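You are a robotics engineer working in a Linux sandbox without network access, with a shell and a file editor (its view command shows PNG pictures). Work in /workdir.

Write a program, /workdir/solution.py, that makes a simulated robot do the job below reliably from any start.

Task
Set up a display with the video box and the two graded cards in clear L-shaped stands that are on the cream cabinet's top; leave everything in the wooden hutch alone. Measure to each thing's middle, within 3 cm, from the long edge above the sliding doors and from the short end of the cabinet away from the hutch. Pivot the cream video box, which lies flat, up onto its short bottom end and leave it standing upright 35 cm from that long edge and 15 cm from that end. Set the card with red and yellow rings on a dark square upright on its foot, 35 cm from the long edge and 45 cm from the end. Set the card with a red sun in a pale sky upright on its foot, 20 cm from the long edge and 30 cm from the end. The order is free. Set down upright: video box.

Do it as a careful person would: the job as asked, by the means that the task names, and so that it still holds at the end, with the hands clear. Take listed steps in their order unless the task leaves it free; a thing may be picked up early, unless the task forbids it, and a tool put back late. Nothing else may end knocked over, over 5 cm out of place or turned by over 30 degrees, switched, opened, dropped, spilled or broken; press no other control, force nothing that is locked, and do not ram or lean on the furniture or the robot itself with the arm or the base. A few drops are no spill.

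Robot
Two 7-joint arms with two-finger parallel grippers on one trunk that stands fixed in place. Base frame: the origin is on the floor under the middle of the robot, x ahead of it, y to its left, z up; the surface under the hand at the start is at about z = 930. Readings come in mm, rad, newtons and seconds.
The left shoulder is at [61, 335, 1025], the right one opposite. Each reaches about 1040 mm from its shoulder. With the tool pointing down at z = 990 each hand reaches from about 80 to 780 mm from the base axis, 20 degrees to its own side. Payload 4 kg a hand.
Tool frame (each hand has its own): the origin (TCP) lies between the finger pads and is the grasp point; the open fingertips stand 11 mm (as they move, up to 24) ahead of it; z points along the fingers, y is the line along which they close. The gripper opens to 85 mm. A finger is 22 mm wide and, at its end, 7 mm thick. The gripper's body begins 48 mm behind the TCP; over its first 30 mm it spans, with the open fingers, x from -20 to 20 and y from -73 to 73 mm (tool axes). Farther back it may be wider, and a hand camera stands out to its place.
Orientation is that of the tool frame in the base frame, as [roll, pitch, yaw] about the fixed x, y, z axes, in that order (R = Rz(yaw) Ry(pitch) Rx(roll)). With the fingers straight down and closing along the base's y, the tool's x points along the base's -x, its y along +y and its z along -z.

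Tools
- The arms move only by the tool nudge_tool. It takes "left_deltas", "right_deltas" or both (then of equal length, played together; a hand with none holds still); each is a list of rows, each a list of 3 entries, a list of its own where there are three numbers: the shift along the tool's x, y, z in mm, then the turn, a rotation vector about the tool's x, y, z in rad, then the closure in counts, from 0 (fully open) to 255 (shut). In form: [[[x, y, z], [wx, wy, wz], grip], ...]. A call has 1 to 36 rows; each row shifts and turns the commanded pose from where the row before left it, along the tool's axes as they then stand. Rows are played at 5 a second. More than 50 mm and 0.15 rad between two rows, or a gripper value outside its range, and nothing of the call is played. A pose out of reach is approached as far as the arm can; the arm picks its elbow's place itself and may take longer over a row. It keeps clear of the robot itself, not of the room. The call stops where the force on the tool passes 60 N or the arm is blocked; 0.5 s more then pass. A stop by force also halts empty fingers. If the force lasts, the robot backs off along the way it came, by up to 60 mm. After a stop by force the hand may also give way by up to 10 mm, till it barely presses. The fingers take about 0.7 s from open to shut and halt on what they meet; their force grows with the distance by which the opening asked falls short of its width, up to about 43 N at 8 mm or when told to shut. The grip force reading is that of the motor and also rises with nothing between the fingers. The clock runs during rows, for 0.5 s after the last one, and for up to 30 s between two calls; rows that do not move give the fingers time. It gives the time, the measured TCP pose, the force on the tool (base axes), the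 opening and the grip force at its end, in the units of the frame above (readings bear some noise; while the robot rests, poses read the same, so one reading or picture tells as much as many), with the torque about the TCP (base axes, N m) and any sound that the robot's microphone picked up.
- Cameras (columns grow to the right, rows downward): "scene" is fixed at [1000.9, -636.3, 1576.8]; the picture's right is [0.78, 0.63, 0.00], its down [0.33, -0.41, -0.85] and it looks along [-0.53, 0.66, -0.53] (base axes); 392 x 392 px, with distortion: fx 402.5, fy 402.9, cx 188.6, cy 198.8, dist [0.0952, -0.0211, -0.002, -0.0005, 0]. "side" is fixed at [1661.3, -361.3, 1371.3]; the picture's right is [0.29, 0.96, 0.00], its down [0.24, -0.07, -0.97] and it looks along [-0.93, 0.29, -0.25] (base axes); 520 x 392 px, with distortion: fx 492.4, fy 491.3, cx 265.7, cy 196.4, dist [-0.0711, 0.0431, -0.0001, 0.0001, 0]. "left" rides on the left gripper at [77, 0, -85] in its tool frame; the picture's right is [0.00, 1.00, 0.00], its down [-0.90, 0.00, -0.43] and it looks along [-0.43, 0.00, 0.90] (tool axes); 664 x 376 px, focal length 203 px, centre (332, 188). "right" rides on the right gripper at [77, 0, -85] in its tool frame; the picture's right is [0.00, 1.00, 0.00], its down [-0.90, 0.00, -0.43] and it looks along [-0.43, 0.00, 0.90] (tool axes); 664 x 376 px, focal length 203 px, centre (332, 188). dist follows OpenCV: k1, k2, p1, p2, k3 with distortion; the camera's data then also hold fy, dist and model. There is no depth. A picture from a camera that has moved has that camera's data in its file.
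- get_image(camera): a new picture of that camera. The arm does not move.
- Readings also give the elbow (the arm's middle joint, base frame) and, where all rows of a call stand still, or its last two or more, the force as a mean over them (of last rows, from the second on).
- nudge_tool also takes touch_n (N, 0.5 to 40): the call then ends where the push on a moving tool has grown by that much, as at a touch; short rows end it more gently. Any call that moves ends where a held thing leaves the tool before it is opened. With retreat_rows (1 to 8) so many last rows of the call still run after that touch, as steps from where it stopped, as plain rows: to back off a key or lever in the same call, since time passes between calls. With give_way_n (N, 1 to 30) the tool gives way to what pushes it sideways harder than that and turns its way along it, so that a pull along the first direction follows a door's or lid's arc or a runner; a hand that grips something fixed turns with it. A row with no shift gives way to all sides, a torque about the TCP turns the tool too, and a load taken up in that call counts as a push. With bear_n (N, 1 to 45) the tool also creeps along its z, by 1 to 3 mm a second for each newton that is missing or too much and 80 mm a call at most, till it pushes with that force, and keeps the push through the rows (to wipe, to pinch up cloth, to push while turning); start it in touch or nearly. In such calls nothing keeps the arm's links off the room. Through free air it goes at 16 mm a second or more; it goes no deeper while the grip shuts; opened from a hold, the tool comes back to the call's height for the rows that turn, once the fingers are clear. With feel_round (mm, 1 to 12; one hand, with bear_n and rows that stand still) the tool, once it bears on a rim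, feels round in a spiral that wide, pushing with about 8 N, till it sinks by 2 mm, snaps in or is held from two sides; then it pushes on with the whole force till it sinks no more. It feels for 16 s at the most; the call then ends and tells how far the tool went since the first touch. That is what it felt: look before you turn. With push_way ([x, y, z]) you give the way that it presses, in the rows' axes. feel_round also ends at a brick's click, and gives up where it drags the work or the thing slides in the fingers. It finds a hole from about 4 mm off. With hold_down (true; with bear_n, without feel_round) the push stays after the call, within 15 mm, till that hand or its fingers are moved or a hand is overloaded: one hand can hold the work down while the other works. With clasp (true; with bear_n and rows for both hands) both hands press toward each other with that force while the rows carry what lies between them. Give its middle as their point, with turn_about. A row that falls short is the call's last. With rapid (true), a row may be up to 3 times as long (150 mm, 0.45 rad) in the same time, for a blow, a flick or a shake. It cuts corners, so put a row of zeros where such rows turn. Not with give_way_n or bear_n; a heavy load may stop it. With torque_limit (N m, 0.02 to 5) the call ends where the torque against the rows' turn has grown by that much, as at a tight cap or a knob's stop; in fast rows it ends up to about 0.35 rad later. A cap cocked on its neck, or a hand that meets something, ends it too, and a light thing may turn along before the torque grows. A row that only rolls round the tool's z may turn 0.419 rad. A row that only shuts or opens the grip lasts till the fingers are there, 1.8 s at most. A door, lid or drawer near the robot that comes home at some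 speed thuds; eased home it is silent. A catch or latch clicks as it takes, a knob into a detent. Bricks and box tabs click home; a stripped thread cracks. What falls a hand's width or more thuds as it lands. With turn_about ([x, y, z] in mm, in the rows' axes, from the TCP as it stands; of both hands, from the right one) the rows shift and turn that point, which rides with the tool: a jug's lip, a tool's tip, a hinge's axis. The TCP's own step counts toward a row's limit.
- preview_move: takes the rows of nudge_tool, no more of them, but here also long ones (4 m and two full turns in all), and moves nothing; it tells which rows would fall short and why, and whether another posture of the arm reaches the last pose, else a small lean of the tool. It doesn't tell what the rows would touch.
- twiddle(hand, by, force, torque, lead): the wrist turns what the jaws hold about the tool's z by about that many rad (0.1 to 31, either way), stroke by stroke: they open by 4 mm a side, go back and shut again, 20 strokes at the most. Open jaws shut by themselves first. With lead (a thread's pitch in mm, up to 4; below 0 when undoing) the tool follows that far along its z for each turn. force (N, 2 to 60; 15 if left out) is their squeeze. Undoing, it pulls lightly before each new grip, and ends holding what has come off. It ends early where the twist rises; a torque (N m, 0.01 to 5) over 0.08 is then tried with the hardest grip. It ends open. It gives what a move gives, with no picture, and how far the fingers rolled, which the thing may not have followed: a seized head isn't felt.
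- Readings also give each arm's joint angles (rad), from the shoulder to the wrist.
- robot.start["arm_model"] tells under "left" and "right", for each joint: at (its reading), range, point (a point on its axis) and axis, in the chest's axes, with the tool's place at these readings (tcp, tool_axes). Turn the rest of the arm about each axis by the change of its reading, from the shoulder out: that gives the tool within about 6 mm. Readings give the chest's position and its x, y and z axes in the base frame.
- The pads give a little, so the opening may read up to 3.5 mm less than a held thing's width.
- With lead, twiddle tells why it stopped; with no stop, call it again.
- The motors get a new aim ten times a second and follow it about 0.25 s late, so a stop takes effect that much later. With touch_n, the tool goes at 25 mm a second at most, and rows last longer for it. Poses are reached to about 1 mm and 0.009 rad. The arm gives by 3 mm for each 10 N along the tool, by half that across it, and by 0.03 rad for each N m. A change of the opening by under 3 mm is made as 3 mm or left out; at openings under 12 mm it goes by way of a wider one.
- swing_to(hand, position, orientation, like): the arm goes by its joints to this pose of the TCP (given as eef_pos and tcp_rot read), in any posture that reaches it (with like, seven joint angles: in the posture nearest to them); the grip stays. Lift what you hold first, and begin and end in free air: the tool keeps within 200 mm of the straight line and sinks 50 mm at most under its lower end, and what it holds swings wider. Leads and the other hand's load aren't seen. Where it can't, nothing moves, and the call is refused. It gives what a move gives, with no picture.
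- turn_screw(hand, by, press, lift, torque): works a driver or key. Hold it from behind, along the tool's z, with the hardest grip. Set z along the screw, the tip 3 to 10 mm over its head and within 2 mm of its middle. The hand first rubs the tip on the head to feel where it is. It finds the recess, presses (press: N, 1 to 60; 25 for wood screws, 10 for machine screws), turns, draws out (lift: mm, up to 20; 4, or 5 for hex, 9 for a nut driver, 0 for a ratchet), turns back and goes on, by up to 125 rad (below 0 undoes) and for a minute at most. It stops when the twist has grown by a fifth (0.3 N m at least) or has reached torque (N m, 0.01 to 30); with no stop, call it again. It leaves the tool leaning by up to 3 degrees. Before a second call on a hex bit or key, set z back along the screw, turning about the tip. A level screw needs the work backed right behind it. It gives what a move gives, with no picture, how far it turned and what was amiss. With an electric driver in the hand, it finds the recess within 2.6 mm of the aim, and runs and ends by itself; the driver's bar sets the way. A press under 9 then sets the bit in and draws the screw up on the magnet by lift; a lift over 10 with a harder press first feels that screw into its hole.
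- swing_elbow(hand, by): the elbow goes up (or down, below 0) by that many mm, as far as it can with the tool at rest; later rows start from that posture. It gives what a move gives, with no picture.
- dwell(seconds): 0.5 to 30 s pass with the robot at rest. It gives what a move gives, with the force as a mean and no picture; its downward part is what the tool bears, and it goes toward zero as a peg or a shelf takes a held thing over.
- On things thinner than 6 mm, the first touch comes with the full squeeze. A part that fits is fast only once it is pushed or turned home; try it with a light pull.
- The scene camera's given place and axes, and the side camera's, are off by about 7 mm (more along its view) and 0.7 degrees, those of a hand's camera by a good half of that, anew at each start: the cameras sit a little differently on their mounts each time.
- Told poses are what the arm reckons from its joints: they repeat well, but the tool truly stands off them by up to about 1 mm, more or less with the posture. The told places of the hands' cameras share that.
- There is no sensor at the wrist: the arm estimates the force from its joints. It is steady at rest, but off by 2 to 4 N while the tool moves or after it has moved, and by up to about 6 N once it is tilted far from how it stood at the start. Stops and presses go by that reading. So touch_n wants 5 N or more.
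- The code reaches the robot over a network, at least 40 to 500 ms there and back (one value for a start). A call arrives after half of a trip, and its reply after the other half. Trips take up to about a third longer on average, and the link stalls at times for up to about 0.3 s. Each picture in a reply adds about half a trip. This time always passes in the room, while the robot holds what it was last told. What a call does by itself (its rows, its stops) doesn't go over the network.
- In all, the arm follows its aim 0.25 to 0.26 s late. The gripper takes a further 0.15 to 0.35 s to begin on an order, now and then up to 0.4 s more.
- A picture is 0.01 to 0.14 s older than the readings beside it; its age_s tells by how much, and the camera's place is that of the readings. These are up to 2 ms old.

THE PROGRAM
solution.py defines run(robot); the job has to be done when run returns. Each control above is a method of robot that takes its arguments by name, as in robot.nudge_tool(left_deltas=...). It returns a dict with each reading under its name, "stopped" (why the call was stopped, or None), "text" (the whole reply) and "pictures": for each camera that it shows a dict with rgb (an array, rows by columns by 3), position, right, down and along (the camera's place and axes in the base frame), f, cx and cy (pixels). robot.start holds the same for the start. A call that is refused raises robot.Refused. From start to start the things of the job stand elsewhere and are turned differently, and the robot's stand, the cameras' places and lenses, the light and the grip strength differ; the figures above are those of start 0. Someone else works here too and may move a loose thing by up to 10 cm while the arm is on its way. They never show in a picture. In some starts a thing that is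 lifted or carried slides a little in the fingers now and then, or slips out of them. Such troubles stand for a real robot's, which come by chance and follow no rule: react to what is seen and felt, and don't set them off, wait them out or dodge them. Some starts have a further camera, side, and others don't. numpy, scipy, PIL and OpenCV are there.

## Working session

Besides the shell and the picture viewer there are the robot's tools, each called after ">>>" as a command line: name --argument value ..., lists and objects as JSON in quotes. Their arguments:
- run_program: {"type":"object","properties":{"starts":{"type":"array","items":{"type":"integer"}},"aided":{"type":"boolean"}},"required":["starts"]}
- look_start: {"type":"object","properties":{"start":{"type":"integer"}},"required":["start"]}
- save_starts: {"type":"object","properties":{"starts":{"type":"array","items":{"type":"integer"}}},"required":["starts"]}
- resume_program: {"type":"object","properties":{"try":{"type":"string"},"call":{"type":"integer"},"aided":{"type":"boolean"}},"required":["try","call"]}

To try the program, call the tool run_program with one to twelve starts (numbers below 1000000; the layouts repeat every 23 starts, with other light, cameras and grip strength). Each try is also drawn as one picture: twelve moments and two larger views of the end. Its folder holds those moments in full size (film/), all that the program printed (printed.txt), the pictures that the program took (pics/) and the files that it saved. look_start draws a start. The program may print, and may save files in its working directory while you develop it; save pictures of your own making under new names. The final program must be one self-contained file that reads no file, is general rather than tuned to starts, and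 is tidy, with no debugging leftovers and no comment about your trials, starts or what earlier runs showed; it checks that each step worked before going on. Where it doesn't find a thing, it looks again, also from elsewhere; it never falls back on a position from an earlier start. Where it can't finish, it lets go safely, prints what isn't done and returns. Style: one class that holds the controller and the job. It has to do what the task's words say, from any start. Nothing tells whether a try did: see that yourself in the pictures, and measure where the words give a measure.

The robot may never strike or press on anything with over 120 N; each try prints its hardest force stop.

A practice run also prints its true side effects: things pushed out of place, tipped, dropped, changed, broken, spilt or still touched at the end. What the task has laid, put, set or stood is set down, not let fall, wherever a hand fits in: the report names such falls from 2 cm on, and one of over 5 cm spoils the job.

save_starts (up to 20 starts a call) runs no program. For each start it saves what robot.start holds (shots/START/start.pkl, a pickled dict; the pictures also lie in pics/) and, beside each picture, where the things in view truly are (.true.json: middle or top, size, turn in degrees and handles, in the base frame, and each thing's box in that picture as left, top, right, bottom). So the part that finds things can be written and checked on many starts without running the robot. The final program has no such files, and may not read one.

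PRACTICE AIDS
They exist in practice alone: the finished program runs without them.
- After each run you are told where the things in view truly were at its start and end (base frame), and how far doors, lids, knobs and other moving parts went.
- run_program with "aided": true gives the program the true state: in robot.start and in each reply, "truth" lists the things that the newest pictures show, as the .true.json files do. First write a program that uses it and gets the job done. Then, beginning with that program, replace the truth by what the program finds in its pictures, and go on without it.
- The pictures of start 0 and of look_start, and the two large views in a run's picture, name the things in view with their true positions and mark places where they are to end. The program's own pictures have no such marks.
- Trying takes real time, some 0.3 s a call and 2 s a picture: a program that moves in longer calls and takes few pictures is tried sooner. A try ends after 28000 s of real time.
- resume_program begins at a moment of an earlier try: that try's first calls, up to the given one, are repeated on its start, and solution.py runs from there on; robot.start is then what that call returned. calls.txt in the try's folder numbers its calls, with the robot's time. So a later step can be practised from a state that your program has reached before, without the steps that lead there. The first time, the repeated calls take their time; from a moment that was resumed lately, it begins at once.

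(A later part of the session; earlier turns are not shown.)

View /workdir/runs/016_start504/film.png

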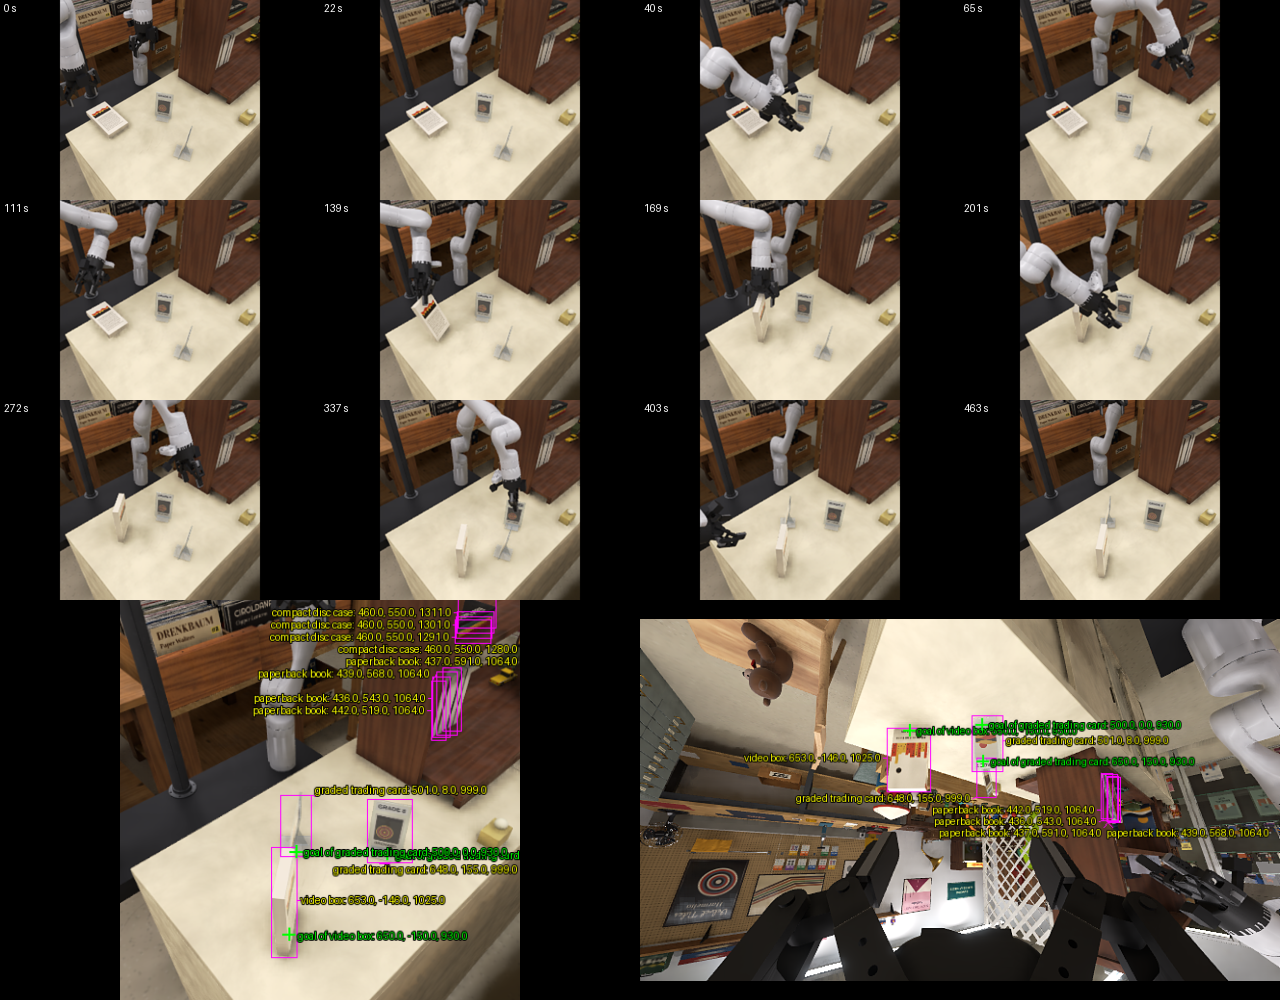

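```bash
cd /workdir && ls && wc -l src/*.py && cat src/a_head.py src/b_motion.py
```

```text
__pycache__
build.sh
cdata
cov.py
d1.pkl
d2.pkl
d3.pkl
data.py
data2.py
data3.py
events.py
faces.py
feas.py
final.py
geo1.py
geo2.py
geo3.py
geo4.py
kin.py
lib.py
lint.py
mont.py
o0.txt
o1.txt
off1.py
off2.py
off3.py
off4.py
off5.py
off6.py
off7.py
off8.py
pics
piv.py
r0.pkl
r1.pkl
rep.py
runs
see1.py
see2.py
shots
solution.py
solution_aided_v1.py
solution_clean_v1.py
src
src_v1
src_v2
start0
t1.py
t10.py
t11.py
t12.py
t13.py
t14.py
t15.py
t16.py
t17.py
t18.py
t19.py
t2.py
t20.py
t21.py
t22.py
t3.py
t4.py
t5.py
t6.py
t7.py
t8.py
t9.py
tab.py
  161 src/a_head.py
  335 src/b_motion.py
  244 src/c_see.py
   39 src/c_truth.py
  163 src/d_plan.py
  185 src/e_job.py
   98 src/z_dev.py
 1225 total
"""Set up a display on the cream cabinet: stand the video box up and place the two cards.

Lengths are in mm, angles in rad, and poses are 4 x 4 matrices in the base frame. A thing's
own frame has its origin under its middle as it stands, x across it, y to its back, z up.
"""
import cv2
import numpy as np
from scipy.spatial.transform import Rotation

X, Y, Z = 0, 1, 2
HANDS = ("left", "right")
CABINET, BOX, RINGS, SUN = "cabinet", "video box", "rings card", "sun card"
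# Distances from the long edge above the doors and from the end away from the hutch.
GOALS = {BOX: (350.0, 150.0), RINGS: (350.0, 450.0), SUN: (200.0, 300.0)}

TOP = 930.0                          # height of the cabinet's top
DEPTH, FREE_LENGTH = 550.0, 670.0    # its depth, and its length up to the hutch
BOX_SIZE = (105.0, 26.0, 190.0)
SLAB_SIZE = (80.0, 6.0, 135.0)       # a card in its case
FOOT_SIZE = (60.0, 70.0, 3.0)        # the foot of its stand
SIZES = {BOX: BOX_SIZE, RINGS: SLAB_SIZE, SUN: SLAB_SIZE}

SURE = 0.21       # a thing counts as seen from this score on
LIFT = 14.0       # things are carried this far above the top
HOVER = 90.0      # the hand stops this far short of a standing thing to look at it
OVERHANGS = (44.0, 56.0, 36.0)   # how far the box may stick out for a finger to get under it
# How far the fingers may stand askew to a card, from the best liked to the least.
SKEWS = [(0.0,), (-0.45, -0.25, 0.25, 0.45), (-0.85, -0.65, 0.65, 0.85), (-1.0, 1.0), (-1.15, 1.15)]

# Hand, place of its camera and point looked at, measured from the cabinet's corner.
VIEWS = [("right", (-40, 130, 380), (170, 180, 0)), ("right", (250, 20, 340), (230, 380, 0)),
         ("right", (330, 220, 330), (470, 400, 0)), ("left", (-20, 470, 370), (220, 400, 0)),
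         ("left", (260, 470, 350), (380, 300, 0)), ("left", (330, 450, 320), (480, 620, 0))]
MORE_VIEWS = [("left", (90, 560, 360), (120, 330, 0)), ("left", (150, 300, 400), (250, 560, 0)),
              ("right", (100, 250, 420), (330, 300, 0)), ("right", (330, 40, 330), (400, 250, 0))]


def shift(x=0.0, y=0.0, z=0.0):
    """Translations; the arguments may be arrays."""
    x, y, z = np.broadcast_arrays(x, y, z)
    pose = np.tile(np.eye(4), x.shape + (1, 1))
    pose[..., 0, 3], pose[..., 1, 3], pose[..., 2, 3] = x, y, z
    return pose


def turn(axis, angle):
    """Rotations about a coordinate axis; the angle may be an array."""
    angle = np.asarray(angle, float)
    pose = np.tile(np.eye(4), angle.shape + (1, 1))
    i, j = (axis + 1) % 3, (axis + 2) % 3
    pose[..., i, i] = pose[..., j, j] = np.cos(angle)
    pose[..., j, i], pose[..., i, j] = np.sin(angle), -np.sin(angle)
    return pose


def apply(pose, points):
    """Points (k, 3) moved by poses (..., 4, 4), as (..., k, 3)."""
    return np.asarray(points) @ np.swapaxes(pose[..., :3, :3], -1, -2) + pose[..., None, :3, 3]


def unit(vectors):
    return vectors / np.maximum(np.linalg.norm(vectors, axis=-1, keepdims=True), 1e-9)


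def combos(*axes):
    """All combinations of the values along the axes, as one flat array for each axis."""
    return [grid.ravel() for grid in np.meshgrid(*axes, indexing="ij")]


def wrap(angle):
    return (angle + np.pi) % (2 * np.pi) - np.pi


def heading(pose):
    return np.arctan2(pose[..., 1, 0], pose[..., 0, 0])


def posed(spots):
    """Frames on the top for spots (..., 3) that are given as x, y and heading."""
    return shift(spots[..., 0], spots[..., 1], TOP) @ turn(Z, spots[..., 2])


def pointing(place, target, roll=0.0):
    """Tool poses that put the hand's camera at a place and show the target clear of the fingers."""
    sight = unit(np.subtract(target, place))
    camera = shift(*np.transpose(place)) @ turn(Z, np.arctan2(sight[..., 1], sight[..., 0]))
    return camera @ turn(Y, np.arccos(sight[..., 2])) @ turn(Z, roll) @ turn(Y, 0.15) @ shift(-77, 0, 85)


def strokes(frame, corners, one_sided=True):
    """A line through the corners in short pieces: start, end and the way that each faces."""
    corners, pieces = apply(frame, corners), []
    for a, b in zip(corners, corners[1:]):
        marks = np.linspace(a, b, int(np.linalg.norm(b - a) / 14) + 2)
        pieces += [(p, q, -frame[:3, 1] * one_sided) for p, q in zip(marks, marks[1:])]
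    return pieces


def panel(frame, width, low, high, one_sided=True):
    """The outline of a rectangle in the x-z plane of a frame."""
    half = width / 2
    return strokes(frame, [(-half, 0, low), (half, 0, low), (half, 0, high), (-half, 0, high),
                           (-half, 0, low)], one_sided)


def cuboid(width, depth, height):
    """The outlines of the six faces of a standing box."""
    faces = [panel(turn(Z, k * np.pi / 2) @ shift(y=-b / 2), a, 0, height)
             for k, (a, b) in enumerate([(width, depth), (depth, width)] * 2)]
    faces += [panel(end, width, -depth / 2, depth / 2) for end in (shift(z=height) @ LEVEL, BACK @ LEVEL.T)]
    return sum(faces, [])


def bands(frame, width, pitch, *rows):
    """Marks on a face (place, normal, tone) for rows given as lowest z, highest z and tone."""
    return [(*apply(frame, [(x, 0, z)])[0], *-frame[:3, 1], tone) for low, high, tone in rows
            for z in np.arange(low, high + 1, pitch) for x in np.linspace(-width / 2, width / 2, 4)]


def card_look(*picture):
    """A card's case and foot, and on both sides its picture under a pale label."""
    edges, marks = panel(SLAB, 80, 0, 135, False) + panel(shift(z=2) @ LEVEL, 60, -35, 35, False), []
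    for side in (SLAB, SLAB @ BACK):
        edges += panel(side, 59, 27, 99) + panel(side, 68, 110, 130)
        marks += bands(side, 44, 8, *picture, (18, 18, 0.6), (113, 113, 1), (121, 121, 0.6))
    return np.float32(edges), np.float32(marks)


def box_look():
    """The video box's edges and the dark bands that are printed on its front and its back."""
    front = shift(y=-BOX_SIZE[1] / 2)
    edges = cuboid(*BOX_SIZE) + strokes(front, [(-52, 0, 48), (52, 0, 48)]) + panel(BACK @ front, 89, 125, 154)
    marks = (bands(front, 84, 14, (12, 42, 0.85), (54, 70, 0), (61, 61, 0), (100, 180, 1))
             + bands(BACK @ front, 70, 16, (10, 114, 0.9), (164, 180, 1))
             + bands(BACK @ front, 70, 6, (130, 148, 0)))
    return np.float32(edges), np.float32(marks)


def cabinet_look():
    """The pale top with darker ground on both sides, and the dark side of the hutch at its end."""
    hutch, length = shift(165, FREE_LENGTH), FREE_LENGTH - 10
    edges = (strokes(np.eye(4), [(0, length, 0), (0, 0, 0), (DEPTH, 0, 0), (DEPTH, length, 0)], False)
             + strokes(hutch, [(-105, 0, 250), (-105, 0, 0), (105, 0, 0), (105, 0, 250)]))
    marks = bands(shift(DEPTH / 2) @ LEVEL, 500, 62, (25, 645, 1)) + bands(hutch, 160, 70, (25, 250, 0))
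    for beside in (-35, DEPTH + 40):
        marks += bands(shift(beside) @ LEVEL, 20, 200, (25, 645, 0))
    return np.float32(edges), np.float32(marks)


BACK = turn(Z, np.pi)
LEVEL = turn(X, -np.pi / 2)                          # lays a face down so that it looks up
SLAB = shift(0, -10, 3) @ turn(X, np.radians(-10))   # the slab leans back on its foot
UPRIGHT = np.eye(4)
FLAT = shift(0, 95, 13) @ turn(X, np.pi / 2)         # the box lying, its middle over the origin
BACKING = shift(z=[0, -45, -70, -HOVER])             # the tool's way back from a grasp
STANCES = {BOX: (UPRIGHT, FLAT, FLAT @ BACK), RINGS: (UPRIGHT,), SUN: (UPRIGHT,)}
# How each thing looks: its edges, and marks of how pale (1) or dark (0) it is in blue light.
LOOKS = {CABINET: cabinet_look(), BOX: box_look(),
         RINGS: card_look((33, 92, 0)), SUN: card_look((32, 48, 0), (77, 94, 1))}


class DisplayJob:
    """The controller of both arms, and the job that it does with them."""

    def __init__(self, robot):
        self.robot = robot
        self.state = dict(robot.start)
        self.random = np.random.default_rng(0)
        self.arms = {hand: self.read_arm(hand) for hand in HANDS}
        self.grip = dict.fromkeys(HANDS, 0)
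        self.corner = None    # frame at the corner from which the goals are measured
        self.things = {}      # name -> pose, for what has been seen
        self.clutter = []     # blocks round whatever else stands on the top
        self.doubts = dict.fromkeys(GOALS, 0)   # how often each thing has seemed to be out of place
        self.rest = {hand: self.rest_posture(hand) for hand in HANDS}

    # ---------------------------------------------------------------- arm model

    def read_arm(self, hand):
        """An arm's joints and tool in the base frame, at the readings that its model is given for."""
        model = self.state["arm_model"][hand]
        chest = shift(*self.state["chest position"])
        chest[:3, :3] = np.array(self.state["chest axes"]).T
        tool = shift(*model["tcp"])
        tool[:3, :3] = Rotation.from_matrix(np.array(model["tool_axes"]).T).as_matrix()
        low, high = np.array(model["range"]).T
        low[3] += 0.2   # the elbow is never stretched straight
        return {"at": np.array(model["at"]), "low": low, "high": high, "tool": chest @ tool,
                "point": apply(chest, model["point"]),
                "axis": unit(np.array(model["axis"]) @ chest[:3, :3].T)}

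    def forward(self, hand, q):
        """Tool poses, joint points and joint axes for postures (n, 7)."""
        arm = self.arms[hand]
        spin, offset = np.tile(np.eye(3), (len(q), 1, 1)), np.zeros((len(q), 3))
        points, axes = [], []
        for point, axis, angle in zip(arm["point"], arm["axis"], (q - arm["at"]).T):
            points.append(spin @ point + offset)
            axes.append(spin @ axis)
            skew, angle = np.cross(np.eye(3), axis), angle[:, None, None]
            spin = spin @ (np.eye(3) + np.sin(angle) * skew + (1 - np.cos(angle)) * (skew @ skew))
            offset = points[-1] - spin @ point
        moved = shift(*offset.T)
        moved[:, :3, :3] = spin
        return moved @ arm["tool"], np.stack(points, 1), np.stack(axes, 1)

    def inverse(self, hand, targets, q, rounds, margin=0.0):
        """Postures for the targets by least joint motion from q, and their errors in mm."""
        arm, lever = self.arms[hand], 300.0
        low, high = arm["low"] + margin, arm["high"] - margin
        for done in range(rounds + 1):
            tool, points, axes = self.forward(hand, q)
            spin = targets[..., :3, :3] @ np.swapaxes(tool[:, :3, :3], 1, 2)
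            sine = (spin[:, [2, 0, 1], [1, 2, 0]] - spin[:, [1, 2, 0], [2, 0, 1]]) / 2
            angle = np.arctan2(np.linalg.norm(sine, axis=1), (np.trace(spin, 0, 1, 2) - 1) / 2)
            error = np.c_[(targets[..., :3, 3] - tool[:, :3, 3]) / lever, unit(sine) * angle[:, None]]
            if done == rounds:
                return q, np.linalg.norm(error, axis=1) * lever
            effect = np.concatenate([np.cross(axes, tool[:, None, :3, 3] - points) / lever, axes], 2)
            pull = (effect @ error[..., None])[..., 0]
            effect[((q >= high) & (pull > 0)) | ((q <= low) & (pull < 0))] = 0
            normal = np.swapaxes(effect, 1, 2) @ effect + 1e-3 * np.eye(6)
            step = (effect @ np.linalg.solve(normal, error[..., None]))[..., 0]
            step /= np.maximum(1, np.abs(step).max(1, keepdims=True) / 0.4)
            q = np.clip(q + step, low, high)

    def postures(self, hand, targets, tries):
        """Assorted postures that reach the targets, and the index of the target of each."""
        wrists = apply(targets, [[0, 0, -310]])[:, 0]
        span = np.linalg.norm(wrists - self.arms[hand]["point"][1], axis=1)
        index = np.repeat(np.flatnonzero((span > 250) & (span < 732)), tries)
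        seeds = self.random.uniform([-1.6, 0.0, -1.4, 0.6, -2.0, -1.5, -2.8],
                                    [1.6, 1.2, 1.4, 2.0, 2.0, 1.9, 2.8], (len(index), 7))
        q, error = self.inverse(hand, targets[index], seeds, 25, margin=0.13)
        return q[error < 1], index[error < 1]

    def rest_posture(self, hand, higher=0.0):
        """The hand drawn back over its own shoulder, from where its camera watches the top."""
        target = pointing((170, 330 if hand == "left" else -330, 1300 + higher), (600, 0, TOP))
        return self.inverse(hand, target, np.array([[1.2, -0.8, 0.1, 1.8, 0.4, 1.4, 2.6]]), 40, 0.2)[0][0]

    # ---------------------------------------------------------------- clearance

    @staticmethod
    def block(frame, low, high, radius=0.0):
        """A box between two corners in a frame, grown by a radius."""
        low, high = np.array(low, float), np.array(high, float)
        return frame @ shift(*(low + high) / 2), (high - low) / 2, radius

    @classmethod
    def rod(cls, start, end, radius):
        """A round bar between two points."""
        along = np.subtract(end, start)
        frame = (shift(*start) @ turn(Z, np.arctan2(along[1], along[0]))
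                 @ turn(Y, np.arctan2(np.hypot(*along[:2]), along[2])))
        return cls.block(frame, (0, 0, 0), (0, 0, np.linalg.norm(along)), radius)

    @classmethod
    def solid(cls, frame, size):
        """A block of this size that stands on the origin of the frame."""
        return cls.block(frame, (-size[0] / 2, -size[1] / 2, 0), (size[0] / 2, size[1] / 2, size[2]))

    @classmethod
    def shape(cls, name, pose):
        """The blocks that a thing takes up at a pose."""
        if name == BOX:
            return [cls.solid(pose, BOX_SIZE)]
        return [cls.solid(pose @ SLAB, SLAB_SIZE), cls.solid(pose, FOOT_SIZE)]

    @staticmethod
    def distance(points, blocks):
        """Distance from each point to the nearest block."""
        flat = points.reshape(-1, 3)
        nearest = np.full(len(flat), 1e4)
        for frame, half, radius in blocks:
            beyond = np.maximum(np.abs((flat - frame[:3, 3]) @ frame[:3, :3]) - half, 0)
            nearest = np.minimum(nearest, np.sqrt(np.einsum("ij,ij->i", beyond, beyond)) - radius)
        return nearest.reshape(points.shape[:-1])

    @staticmethod
    def hidden(points, eye, blocks, margin):
        """Which points have one of the blocks, grown by a margin, between them and the eye."""
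        behind = np.zeros(points.shape[:-1], bool)
        for frame, half, radius in blocks:
            start, way = (points - frame[:3, 3]) @ frame[:3, :3], (eye - points) @ frame[:3, :3] + 1e-6
            crossings = np.sort([(side * (half + radius + margin) - start) / way for side in (-1, 1)], 0)
            behind |= np.maximum(crossings[0].max(-1), 0) < np.minimum(crossings[1].min(-1), 1)
        return behind

    def hutch(self):
        """The hutch's side wall, and its deeper shelves behind that."""
        return [self.block(self.corner, (60, FREE_LENGTH, 0), (270, 2000, 900), 5),
                self.block(self.corner, (60, FREE_LENGTH + 20, 0), (390, 2000, 900), 5)]

    def loose_blocks(self, without=None):
        """All that stands on the top, but for one thing."""
        return self.clutter + [block for name, pose in self.things.items() if name != without
                               for block in self.shape(name, pose)]

    def obstacles(self, hand, without=None, other_q=None):
        """All that this arm must keep off; the other arm is taken to be at rest."""
        other = HANDS[1 - HANDS.index(hand)]
        tool, points, _ = self.forward(other, (self.rest[other] if other_q is None else other_q)[None])
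        base, shoulder, _, elbow, _, wrist, _ = points[0]
        blocks = [self.block(np.eye(4), (-140, -460, 0), (150, 460, 740)),       # platform
                  self.rod((-60, 0, 740), (-60, 0, 1500), 25),                   # mast
                  self.block(np.eye(4), (-110, -120, 1460), (0, 120, 1580)),     # head
                  self.block(np.eye(4), (-900, -900, 0), (-330, 900, 2000)),     # the room behind
                  self.rod(base * [1, 1, 0], shoulder, 55), self.rod(shoulder, elbow, 55),
                  self.rod(elbow, wrist, 55), self.rod(wrist, apply(tool[0], [[0, 0, -60]])[0], 100)]
        cabinet = self.block(self.corner, (0, 0, -TOP), (DEPTH, 2000, 0))
        return blocks + [cabinet] + self.hutch() + self.loose_blocks(without)

    def balls(self, hand, q, opening=85.0):
        """Balls round the arm (8) and the hand: centres for each posture, radii, and the worth of a free mm."""
        tool, points, _ = self.forward(hand, q)
        pad, tip = opening / 2 + 5, 23 - 12 * (opening / 85) ** 2
        # The hand's balls: x, y and z in the tool frame, radius with a margin, and worth.
        parts = [(0, 0, -80, 42, 2), (-8, 0, -108, 56, 2), (86, 0, -102, 36, 1), (55, 0, -118, 28, 1),
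                 (0, 0, -155, 52, 1), (0, 0, -200, 54, 1), (0, 0, -250, 60, 1)]
        for side in (-1, 1):
            parts += [(0, side * pad, tip - 11, 11, 4), (0, side * pad, tip - 28, 13, 3),
                      (0, side * (pad + 9), tip - 52, 23, 2), (0, side * 54, -75, 29, 2),
                      (58, side * 25, -160, 35, 1)]
        parts = np.array(parts, float)
        share = np.array([0.25, 0.5, 0.75, 1.0])[:, None]
        shoulder, elbow, wrist = (points[:, None, joint] for joint in (1, 3, 5))
        centres = np.concatenate([shoulder + share * (elbow - shoulder), elbow + share * (wrist - elbow),
                                  apply(tool, parts[:, :3])], 1)
        return centres, np.r_[70, 70, 75, 82, 72, 68, 66, 66, parts[:, 3]], np.r_[np.ones(8), parts[:, 4]]

    def slack(self, hand, q, blocks, opening=85.0):
        """Room in mm that the postures leave between the balls round the arm and all else."""
        centres, radii, worth = self.balls(hand, q, opening)
        room = ((self.distance(centres, blocks) - radii) * worth).min(1)
        base, joint = self.arms[hand]["point"][:2]
        column = self.distance(centres[:, 6:], [self.rod(base * [1, 1, 0], joint, 55)]) - radii[6:]
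        upper = np.linalg.norm(centres[:, 8:, None] - centres[:, None, :3], axis=3) - radii[8:, None] - 60
        return np.minimum(room, np.minimum(column.min(1), upper.min((1, 2))))

    def strain(self, hand, q, blocks, opening=85.0):
        """How awkward the postures are: 0 if roomy, infinite if too tight to use."""
        arm = self.arms[hand]
        play = np.minimum(q - arm["low"], arm["high"] - q).min(1)
        room = self.slack(hand, q, blocks, opening)
        cost = 8 * np.clip(0.3 - play, 0, None) + np.clip(1 - room / 30, 0, None) ** 2 * 3
        return np.where((play < 0.07) | (room < 0), np.inf, cost)

    def rehearse(self, hand, q, paths, blocks, opening=85.0):
        """Follow tool paths (n, k, 4, 4) as the arm would: last postures and worst strains."""
        q, worst = q.copy(), np.zeros(len(q))
        for step in range(paths.shape[1]):
            alive = np.flatnonzero(np.isfinite(worst))
            moved, error = self.inverse(hand, paths[alive, step], q[alive], 3)
            lost = (error > 1.5) | (np.abs(moved - q[alive]).max(1, initial=0) > 0.6)
            cost = np.where(lost, np.inf, self.strain(hand, moved, blocks, opening))
            q[alive], worst[alive] = moved, np.maximum(worst[alive], cost)
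        return q, worst

    # ---------------------------------------------------------------- moving

    def tool(self, hand):
        pose = shift(*self.state[hand + "_eef_pos"])
        pose[:3, :3] = Rotation.from_euler("xyz", self.state[hand + "_tcp_rot"]).as_matrix()
        return pose

    def joints(self, hand):
        return np.array(self.state[hand + "_joint angles"])

    def width(self, hand):
        return self.state[hand + "_grip_width"]

    def command(self, control, **arguments):
        """Use one of the robot's controls and keep its readings; False if it was refused or stopped."""
        try:
            self.state.update(control(**arguments))
        except self.robot.Refused:
            return False
        return not self.state["stopped"]

    def rows(self, hand, poses, stride):
        """Rows that lead the tool through the poses, at most stride mm at a time."""
        rows, now = [], self.tool(hand)
        for pose in poses:
            gap = np.linalg.inv(now) @ pose
            spin = Rotation.from_matrix(gap[:3, :3]).as_rotvec()
            count = int(max(np.linalg.norm(gap[:3, 3]) / stride, np.linalg.norm(spin) * 250 / stride)) + 1
            for done in range(count):
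                step = Rotation.from_rotvec(-spin * done / count).apply(gap[:3, 3] / count)
                rows.append([step.tolist(), (spin / count).tolist(), self.grip[hand]])
            now = pose
        return rows

    def follow(self, hand, poses, stride=20.0, **options):
        """Move the tool through the poses; False if it was stopped or fell short."""
        poses = list(poses)
        while poses:
            count = len(poses)
            while count > 1 and len(self.rows(hand, poses[:count], stride)) > 36:
                count -= 1
            rows = self.rows(hand, poses[:count], stride)
            if not self.command(self.robot.nudge_tool, **{hand + "_deltas": rows[:36]}, **options):
                return False
            if len(rows) <= 36:
                if np.linalg.norm(self.tool(hand)[:3, 3] - poses[count - 1][:3, 3]) > 12:
                    return False
                poses = poses[count:]
        return True

    def jaws(self, hand, *openings):
        """Bring the fingers to these openings, one after the other."""
        counts = [int(np.clip(round((85.5 - opening) / 0.336), 0, 255)) for opening in openings]
        rows = [[[0, 0, 0], [0, 0, 0], count] for count in counts + counts[-1:]]
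        self.grip[hand] = counts[-1]
        self.command(self.robot.nudge_tool, **{hand + "_deltas": rows})

    def route(self, hand, goal):
        """A clear way in joint space from the present posture to the goal, or None."""
        other = HANDS[1 - HANDS.index(hand)]
        start, arm = self.joints(hand), self.arms[hand]
        blocks = self.obstacles(hand, other_q=self.joints(other))
        ends = np.array([start, goal])
        at_ends = self.slack(hand, ends, blocks)

        def free(a, b):
            q = np.linspace(a, b, int(np.abs(b - a).max() / 0.04) + 2)
            away = np.abs(q[:, None] - ends).max(2)
            wanted = np.minimum(35, (at_ends - 2 + 40 * away).min(1))
            return (self.slack(hand, q, blocks) >= wanted).all()

        trees = [[[start]], [[goal]]]   # each branch is a whole way from its root
        way = [start, goal] if free(start, goal) else None
        for attempt in range(1500):
            if way:
                break
            aim = self.random.permutation(np.array([start, goal, self.rest[hand]]))[:2]
            aim = aim[0] + self.random.random() * (aim[1] - aim[0]) + self.random.normal(0, 0.5, 7)
            aim = np.clip(aim, arm["low"] + 0.15, arm["high"] - 0.15)
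            grown, opposite = trees[attempt % 2], trees[1 - attempt % 2]
            branch = min(grown, key=lambda known: np.linalg.norm(known[-1] - aim))
            aim = branch[-1] + (aim - branch[-1]) * min(1, 0.8 / np.linalg.norm(aim - branch[-1]))
            if free(branch[-1], aim):
                grown.append(branch + [aim])
                partner = min(opposite, key=lambda known: np.linalg.norm(known[-1] - aim))
                if free(aim, partner[-1]):
                    way = (grown[-1] + partner[::-1])[::1 - 2 * (attempt % 2)]
        if not way:
            return None
        short = [0]
        while short[-1] < len(way) - 1:
            later = (k for k in range(len(way) - 1, short[-1] + 1, -1) if free(way[short[-1]], way[k]))
            short.append(next(later, short[-1] + 1))
        return [way[k] for k in short]

    def swing(self, hand, q):
        """Go by the joints to a posture nearby; False if the arm did not get there."""
        pose = self.forward(hand, q[None])[0][0]
        orientation = Rotation.from_matrix(pose[:3, :3]).as_euler("xyz")
        return (self.command(self.robot.swing_to, hand=hand, position=pose[:3, 3].tolist(),
                             orientation=orientation.tolist(), like=q.tolist())
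                and np.abs(self.joints(hand) - q).max() < 0.2)

    def travel(self, hand, goal):
        """Take the empty hand to a posture in short swings along a checked way."""
        for _ in range(4):
            if np.abs(self.joints(hand) - goal).max() < 0.03:
                return True
            way = self.route(hand, goal)
            if way is None:
                return False
            hops = [q for a, b in zip(way, way[1:])
                    for q in np.linspace(a, b, int(np.abs(b - a).max() / 0.8) + 2)[1:]]
            if all(self.swing(hand, q) for q in hops):
                return True
            if self.state["stopped"]:   # something is in the way
                break
        return False

    def bring(self, hand, goal):
        """Draw the other arm back, then take this one to the posture."""
        other = HANDS[1 - HANDS.index(hand)]
        return self.travel(other, self.rest[other]) and self.travel(hand, goal)

    def effort(self, hand, q):
        """Cost of getting to the postures and back to rest."""
        return 0.1 * (np.linalg.norm(q - self.joints(hand), axis=1) + np.linalg.norm(q - self.rest[hand], axis=1))

    def aim(self, hand, place, target):
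        """Take a hand's camera near a place and point it at a target, the fingers out of the way."""
        places = place + self.random.normal(0, 1, (120, 3)) * np.linspace(5, 60, 120)[:, None]
        roll = self.random.choice([0, np.pi], len(places)) + self.random.normal(0, 0.5, len(places))
        q, k = self.postures(hand, pointing(places, target, roll), 5)
        cost = (self.strain(hand, q, self.obstacles(hand)) + 2 * self.effort(hand, q)
                + np.linalg.norm(places - place, axis=1)[k] / 50 + np.abs(np.sin(roll[k])))
        return any(self.bring(hand, q[n]) for n in self.cheapest(cost, 3))
```

```bash
cd /workdir && cat src/e_job.py src/z_dev.py
```

```text
    # ---------------------------------------------------------------- handling

    def holds(self, hand, name):
        """Whether the fingers press on something as thick as this thing."""
        thickness = SIZES[name][1]
        return thickness - 4.5 < self.width(hand) < thickness + 5 and self.state[hand + "_finger_force"] > 8

    def approach(self, plan, opening=85):
        """Bring the open fingers up to a thing, looking again on the way; back off if in doubt."""
        hand, name, poses = plan["hand"], plan["name"], plan["approach"]
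        if not (self.bring(hand, plan["hover"]) and self.confirm(name)):
            return False
        self.jaws(hand, opening)
        if (self.follow(hand, poses[:-1], 15) and self.confirm(name)
                and self.follow(hand, poses[-1:], 6, touch_n=12) and self.confirm(name)):
            return True
        self.retreat(plan)
        return False

    def go_back(self, hand, poses):
        """Go back along the poses from the nearest of them."""
        nearest = np.argmin(np.linalg.norm(poses[:, :3, 3] - self.tool(hand)[:3, 3], axis=1))
        self.follow(hand, poses[nearest::-1], 12)

    def retreat(self, plan):
        """Open the fingers and leave by the way that they came."""
        self.jaws(plan["hand"], 85)
        self.go_back(plan["hand"], plan["approach"])

    def take(self, plan):
        """Shut the fingers in stages, so that the thing lines up between them; back off if it is missed."""
        hand, name = plan["hand"], plan["name"]
        self.jaws(hand, *([45, 32, 17] if name == BOX else [45, 28, 18, 0]))
        if self.holds(hand, name):
            return True
        self.retreat(plan)
        return False

    def take_afresh(self, plan):
        """Draw back a card that has slid off to the fingertips, and take it with the whole pads."""
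        hand, grasp = plan["hand"], plan["approach"][-1]
        self.follow(hand, [shift(*-plan["drift"] * unit(grasp[:2, 2])) @ grasp], 6)
        self.jaws(hand, 14, 45)
        self.follow(hand, [grasp], 6, touch_n=12)
        return self.take(plan)

    def set_down(self, hand, height):
        """Lower the tool to this height, or until it has twice felt the top bear what it holds."""
        stops = [np.inf]
        for _ in range(4):
            pose = self.tool(hand)
            pose[2, 3] = min(height, pose[2, 3])
            if self.follow(hand, [pose], 2.5, touch_n=10) or stops[-1] - self.tool(hand)[2, 3] < 2:
                return
            stops.append(self.tool(hand)[2, 3])

    def let_go(self, plan):
        """Ease the grip so that the thing settles between the fingers, then open and back away."""
        hand = plan["hand"]
        pose = self.tool(hand) @ np.linalg.inv(plan["hold"])
        self.things[plan["name"]] = posed(np.r_[pose[:2, 3], heading(pose)])
        self.jaws(hand, *np.minimum(self.width(hand) + np.array([7, 15, 85]), 85))
        return self.follow(hand, [self.tool(hand) @ shift(z=-HOVER)], 15)

    def carry(self, plan):
        """Move a standing thing as planned; True once it is seen standing where it was put."""
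        hand, name = plan["hand"], plan["name"]
        if not (self.approach(plan) and self.take(plan) and (plan["drift"] < 10 or self.take_afresh(plan))):
            return False
        done = self.follow(hand, plan["path"], 10) and self.holds(hand, name)
        if self.holds(hand, name):
            self.set_down(hand, plan["approach"][-1][2, 3] - 2)
        return self.let_go(plan) and done and self.confirm(name)

    def pivot(self, plan):
        """Tip the flat box up on its bottom edge; True once it is seen standing."""
        hand, path = plan["hand"], plan["path"]
        if not (self.approach(plan) and self.take(plan)):
            return False
        self.follow(hand, path, 12)
        if not self.holds(hand, BOX):
            self.let_go(plan)
            return False
        if (self.tool(hand) @ np.linalg.inv(plan["hold"]))[2, 2] < np.cos(0.1):   # held up: lay it down again
            self.go_back(hand, path)
            self.retreat(plan)
            return False
        self.set_down(hand, path[-1][2, 3] - 15)
        return self.let_go(plan) and self.confirm(BOX)

    def push(self, plan):
        """Push the flat box as planned, and survey the top anew."""
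        hand = plan["hand"]
        if not self.approach(plan, opening=50):
            return False
        done = self.follow(hand, plan["path"], 6, touch_n=15)
        self.follow(hand, self.tool(hand) @ np.linalg.inv(plan["path"][-1]) @ plan["leave"], 15)
        self.jaws(hand, 85)
        self.survey()
        return done

    # ---------------------------------------------------------------- the job

    def goal(self, name):
        return apply(self.corner, [[*GOALS[name], 0]])[0, :2]

    def placed(self, name):
        """Whether a thing is known to stand well within the allowed distance of its goal."""
        pose = self.things.get(name)
        return (pose is not None and not self.lies_flat(pose)
                and np.linalg.norm(pose[:2, 3] - self.goal(name)) < 18)

    def missing(self):
        return [name for name in GOALS if not self.placed(name)]

    def spare_spots(self, name):
        """Roomy places to put a thing for the time being, away from where the others belong."""
        across, along = combos(np.arange(70, DEPTH - 100, 40), np.arange(70, FREE_LENGTH - 130, 40))
        spots = apply(self.corner, np.c_[across, along, 0 * along])[:, :2]
        taken = np.array([self.goal(other) for other in GOALS if other != name] + [self.things[name][:2, 3]])
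        spots = spots[(self.footroom(name, spots) > 50) & (np.linalg.norm(spots[:, None] - taken, axis=2).min(1) > 110)]
        detour = np.linalg.norm(spots - taken[-1], axis=1) + np.linalg.norm(spots - self.goal(name), axis=1)
        return spots[self.peaks(np.c_[spots / 7, 0 * detour], -detour, 4)]

    def plan_move(self, name):
        """The next move that takes a thing toward its goal, or None."""
        if not self.lies_flat(self.things[name]):
            return self.plan_carry(name, self.goal(name))
        pushes = filter(None, map(self.plan_push, OVERHANGS))
        return self.plan_pivot() or next(
            (push for push in pushes if self.suppose(BOX, push["result"], self.plan_pivot)), None)

    def suppose(self, name, pose, planner, *arguments):
        """What the planner would find if this thing had this pose."""
        things, self.things = self.things, {**self.things, name: pose}
        plan, self.things = planner(*arguments), things
        return plan

    def plan_room(self, name):
        """A move that lets a thing get to its goal: another is put aside, or it is itself put down anew."""
        standing = [other for other, pose in self.things.items() if not self.lies_flat(pose)]
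        for other in sorted(standing, key=lambda other: other == name):
            if other == name or self.suppose(other, shift(z=-TOP), self.plan_move, name):
                for plan in filter(None, (self.plan_carry(other, spot) for spot in self.spare_spots(other))):
                    result = shift(z=-LIFT) @ plan["path"][-1] @ np.linalg.inv(plan["hold"])
                    if self.suppose(other, result, self.plan_move, name):
                        return plan
        return None

    def step(self):
        """Do the next move that can be planned, far things first; False if there is none or it went wrong."""
        names = sorted((name for name in self.missing() if name in self.things),
                       key=lambda name: (name != BOX, -self.things[name][0, 3]))
        for name in names:
            plan = self.plan_move(name)
            if plan:
                return plan["do"](plan)
        for name in names:
            plan = self.plan_room(name)
            if plan:
                plan = plan["do"](plan) and self.plan_move(name)
                return bool(plan) and plan["do"](plan)
        return False

    def work(self):
        """Survey and work by turns, until a survey shows everything in its place."""
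        if not self.get_bearings():
            print("Not done: the cabinet was not found, so nothing was moved.")
            return
        for _ in range(12):
            self.survey()
            if not self.missing():
                break
            for _ in range(8):
                if not self.missing() or not self.step():
                    break
        for hand in HANDS:
            self.travel(hand, self.rest[hand])
        for name in self.missing():
            print("Not done: the", name, "does not stand in its place." if name in self.things else "was not found.")


def run(robot):
    DisplayJob(robot).work()


# ======================= development layer (never part of the final file)
import pickle, time, traceback
WATCH = ("video box", "graded trading card", "trinket box", "cream cabinet top")
TRACE = open("trace.txt", "w")
EXTRA = False


def note(*a):
    print(*a, file=TRACE, flush=True)


class Spy:
    def __init__(self, robot):
        self._r, self.start, self.Refused = robot, robot.start, robot.Refused
        self.log, self.tag, self.job, self.n = [], "", None, 0
        self.log.append(dict(call="start", n=0, tag="start", pics=robot.start.get("pictures"), clock=0,
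                             truth=[t for t in robot.start.get("truth") or [] if t["name"] in WATCH]))

    def __getattr__(self, name):
        f = getattr(self._r, name)

        def call(**kw):
            self.n += 1
            try:
                r = f(**kw)
            except self.Refused as e:
                note("   refused", name, str(e)[:200])
                raise
            j = self.job
            self.log.append(dict(call=name, n=self.n, tag=self.tag, kw=kw, pics=r.get("pictures"), clock=r.get("clock"),
                                 truth=[t for t in r.get("truth") or [] if t["name"] in WATCH],
                                 state={k: v for k, v in r.items() if k not in ("pictures", "truth", "arm_model")},
                                 things=dict(j.things) if j else None, corner=j.corner if j else None,
                                 clutter=j.clutter if j else None))
            if r.get("stopped"):
                note("   STOP", self.n, name, r["stopped"][:80], self.tag[-40:])
            return r
        return call


def traced(name):
    f = getattr(DisplayJob, name)

    def g(self, *a, **k):
        spy = self.robot
        old = spy.tag
        spy.tag = (old + "/" + name + ":" + ",".join(x if isinstance(x, str) else x["name"] for x in a if isinstance(x, (str, dict))))
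        t0 = time.time()
        if name == "confirm" and EXTRA:
            for cam in ("scene", "side"):
                if cam in spy.start["pictures"]:
                    spy.get_image(camera=cam)
        r = f(self, *a, **k)
        spy.tag = old
        s = self.state
        hand = next((x for x in a if isinstance(x, str) and x in HANDS), None)
        if a and isinstance(a[0], dict):
            hand, a = a[0]["hand"], (a[0]["hand"], a[0]["name"])
        extra = ""
        if hand:
            extra = f" p={s[hand + '_eef_pos']} F={s[hand + '_contact_force']} w={self.width(hand)} g={s[hand + '_finger_force']}"
        if isinstance(r, dict):
            res = f"{r.get('hand')} cost {r.get('cost', 0):.2f}"
        elif name == "whereabouts":
            res = f"{r[0]:.2f} / {r[1]:.2f} at {self.middle(a[0], r[2])[:2].round()}"
        else:
            res = str(r)[:80]
        if name == "aim" and r:
            return r
        note(f"[{s['clock']:.0f}s #{spy.n}] {'  ' * old.count('/')}{name} {[x for x in a if isinstance(x, str)]} -> {res}{extra} ({time.time() - t0:.0f}s)")
        if name == "survey" or (name == "confirm" and not r):
            note("        corner", self.corner[:2, 3].round(1), np.degrees(heading(self.corner)).round(1),
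                 {n: (self.middle(n, p).round().tolist(), round(float(np.degrees(heading(p)))), "flat" * bool(self.lies_flat(p)))
                  for n, p in self.things.items()}, [(b[0][:2, 3].round().tolist(), (2 * b[1][:2]).round().tolist()) for b in self.clutter])
            tr = {}
            for e in spy.log[-8:]:
                tr.update({(t["name"][:5], tuple(t["centre"])): (t["yaw"], t.get("tilt")) for t in e["truth"] if "centre" in t})
            if tr:
                note("        truth ", tr)
        return r
    setattr(DisplayJob, name, g)


for _n in ("get_bearings", "survey", "confirm", "whereabouts", "carry", "pivot", "take", "take_afresh", "plan_room", "set_down", "let_go", "plan_carry", "plan_pivot",
           "plan_push", "push", "find_cabinet", "aim"):
    if hasattr(DisplayJob, _n):
        traced(_n)


def run(robot):
    spy = Spy(robot)
    try:
        spy.job = DisplayJob(spy)
        spy.job.work()
    finally:
        pickle.dump(spy.log, open("log.pkl", "wb"))
```

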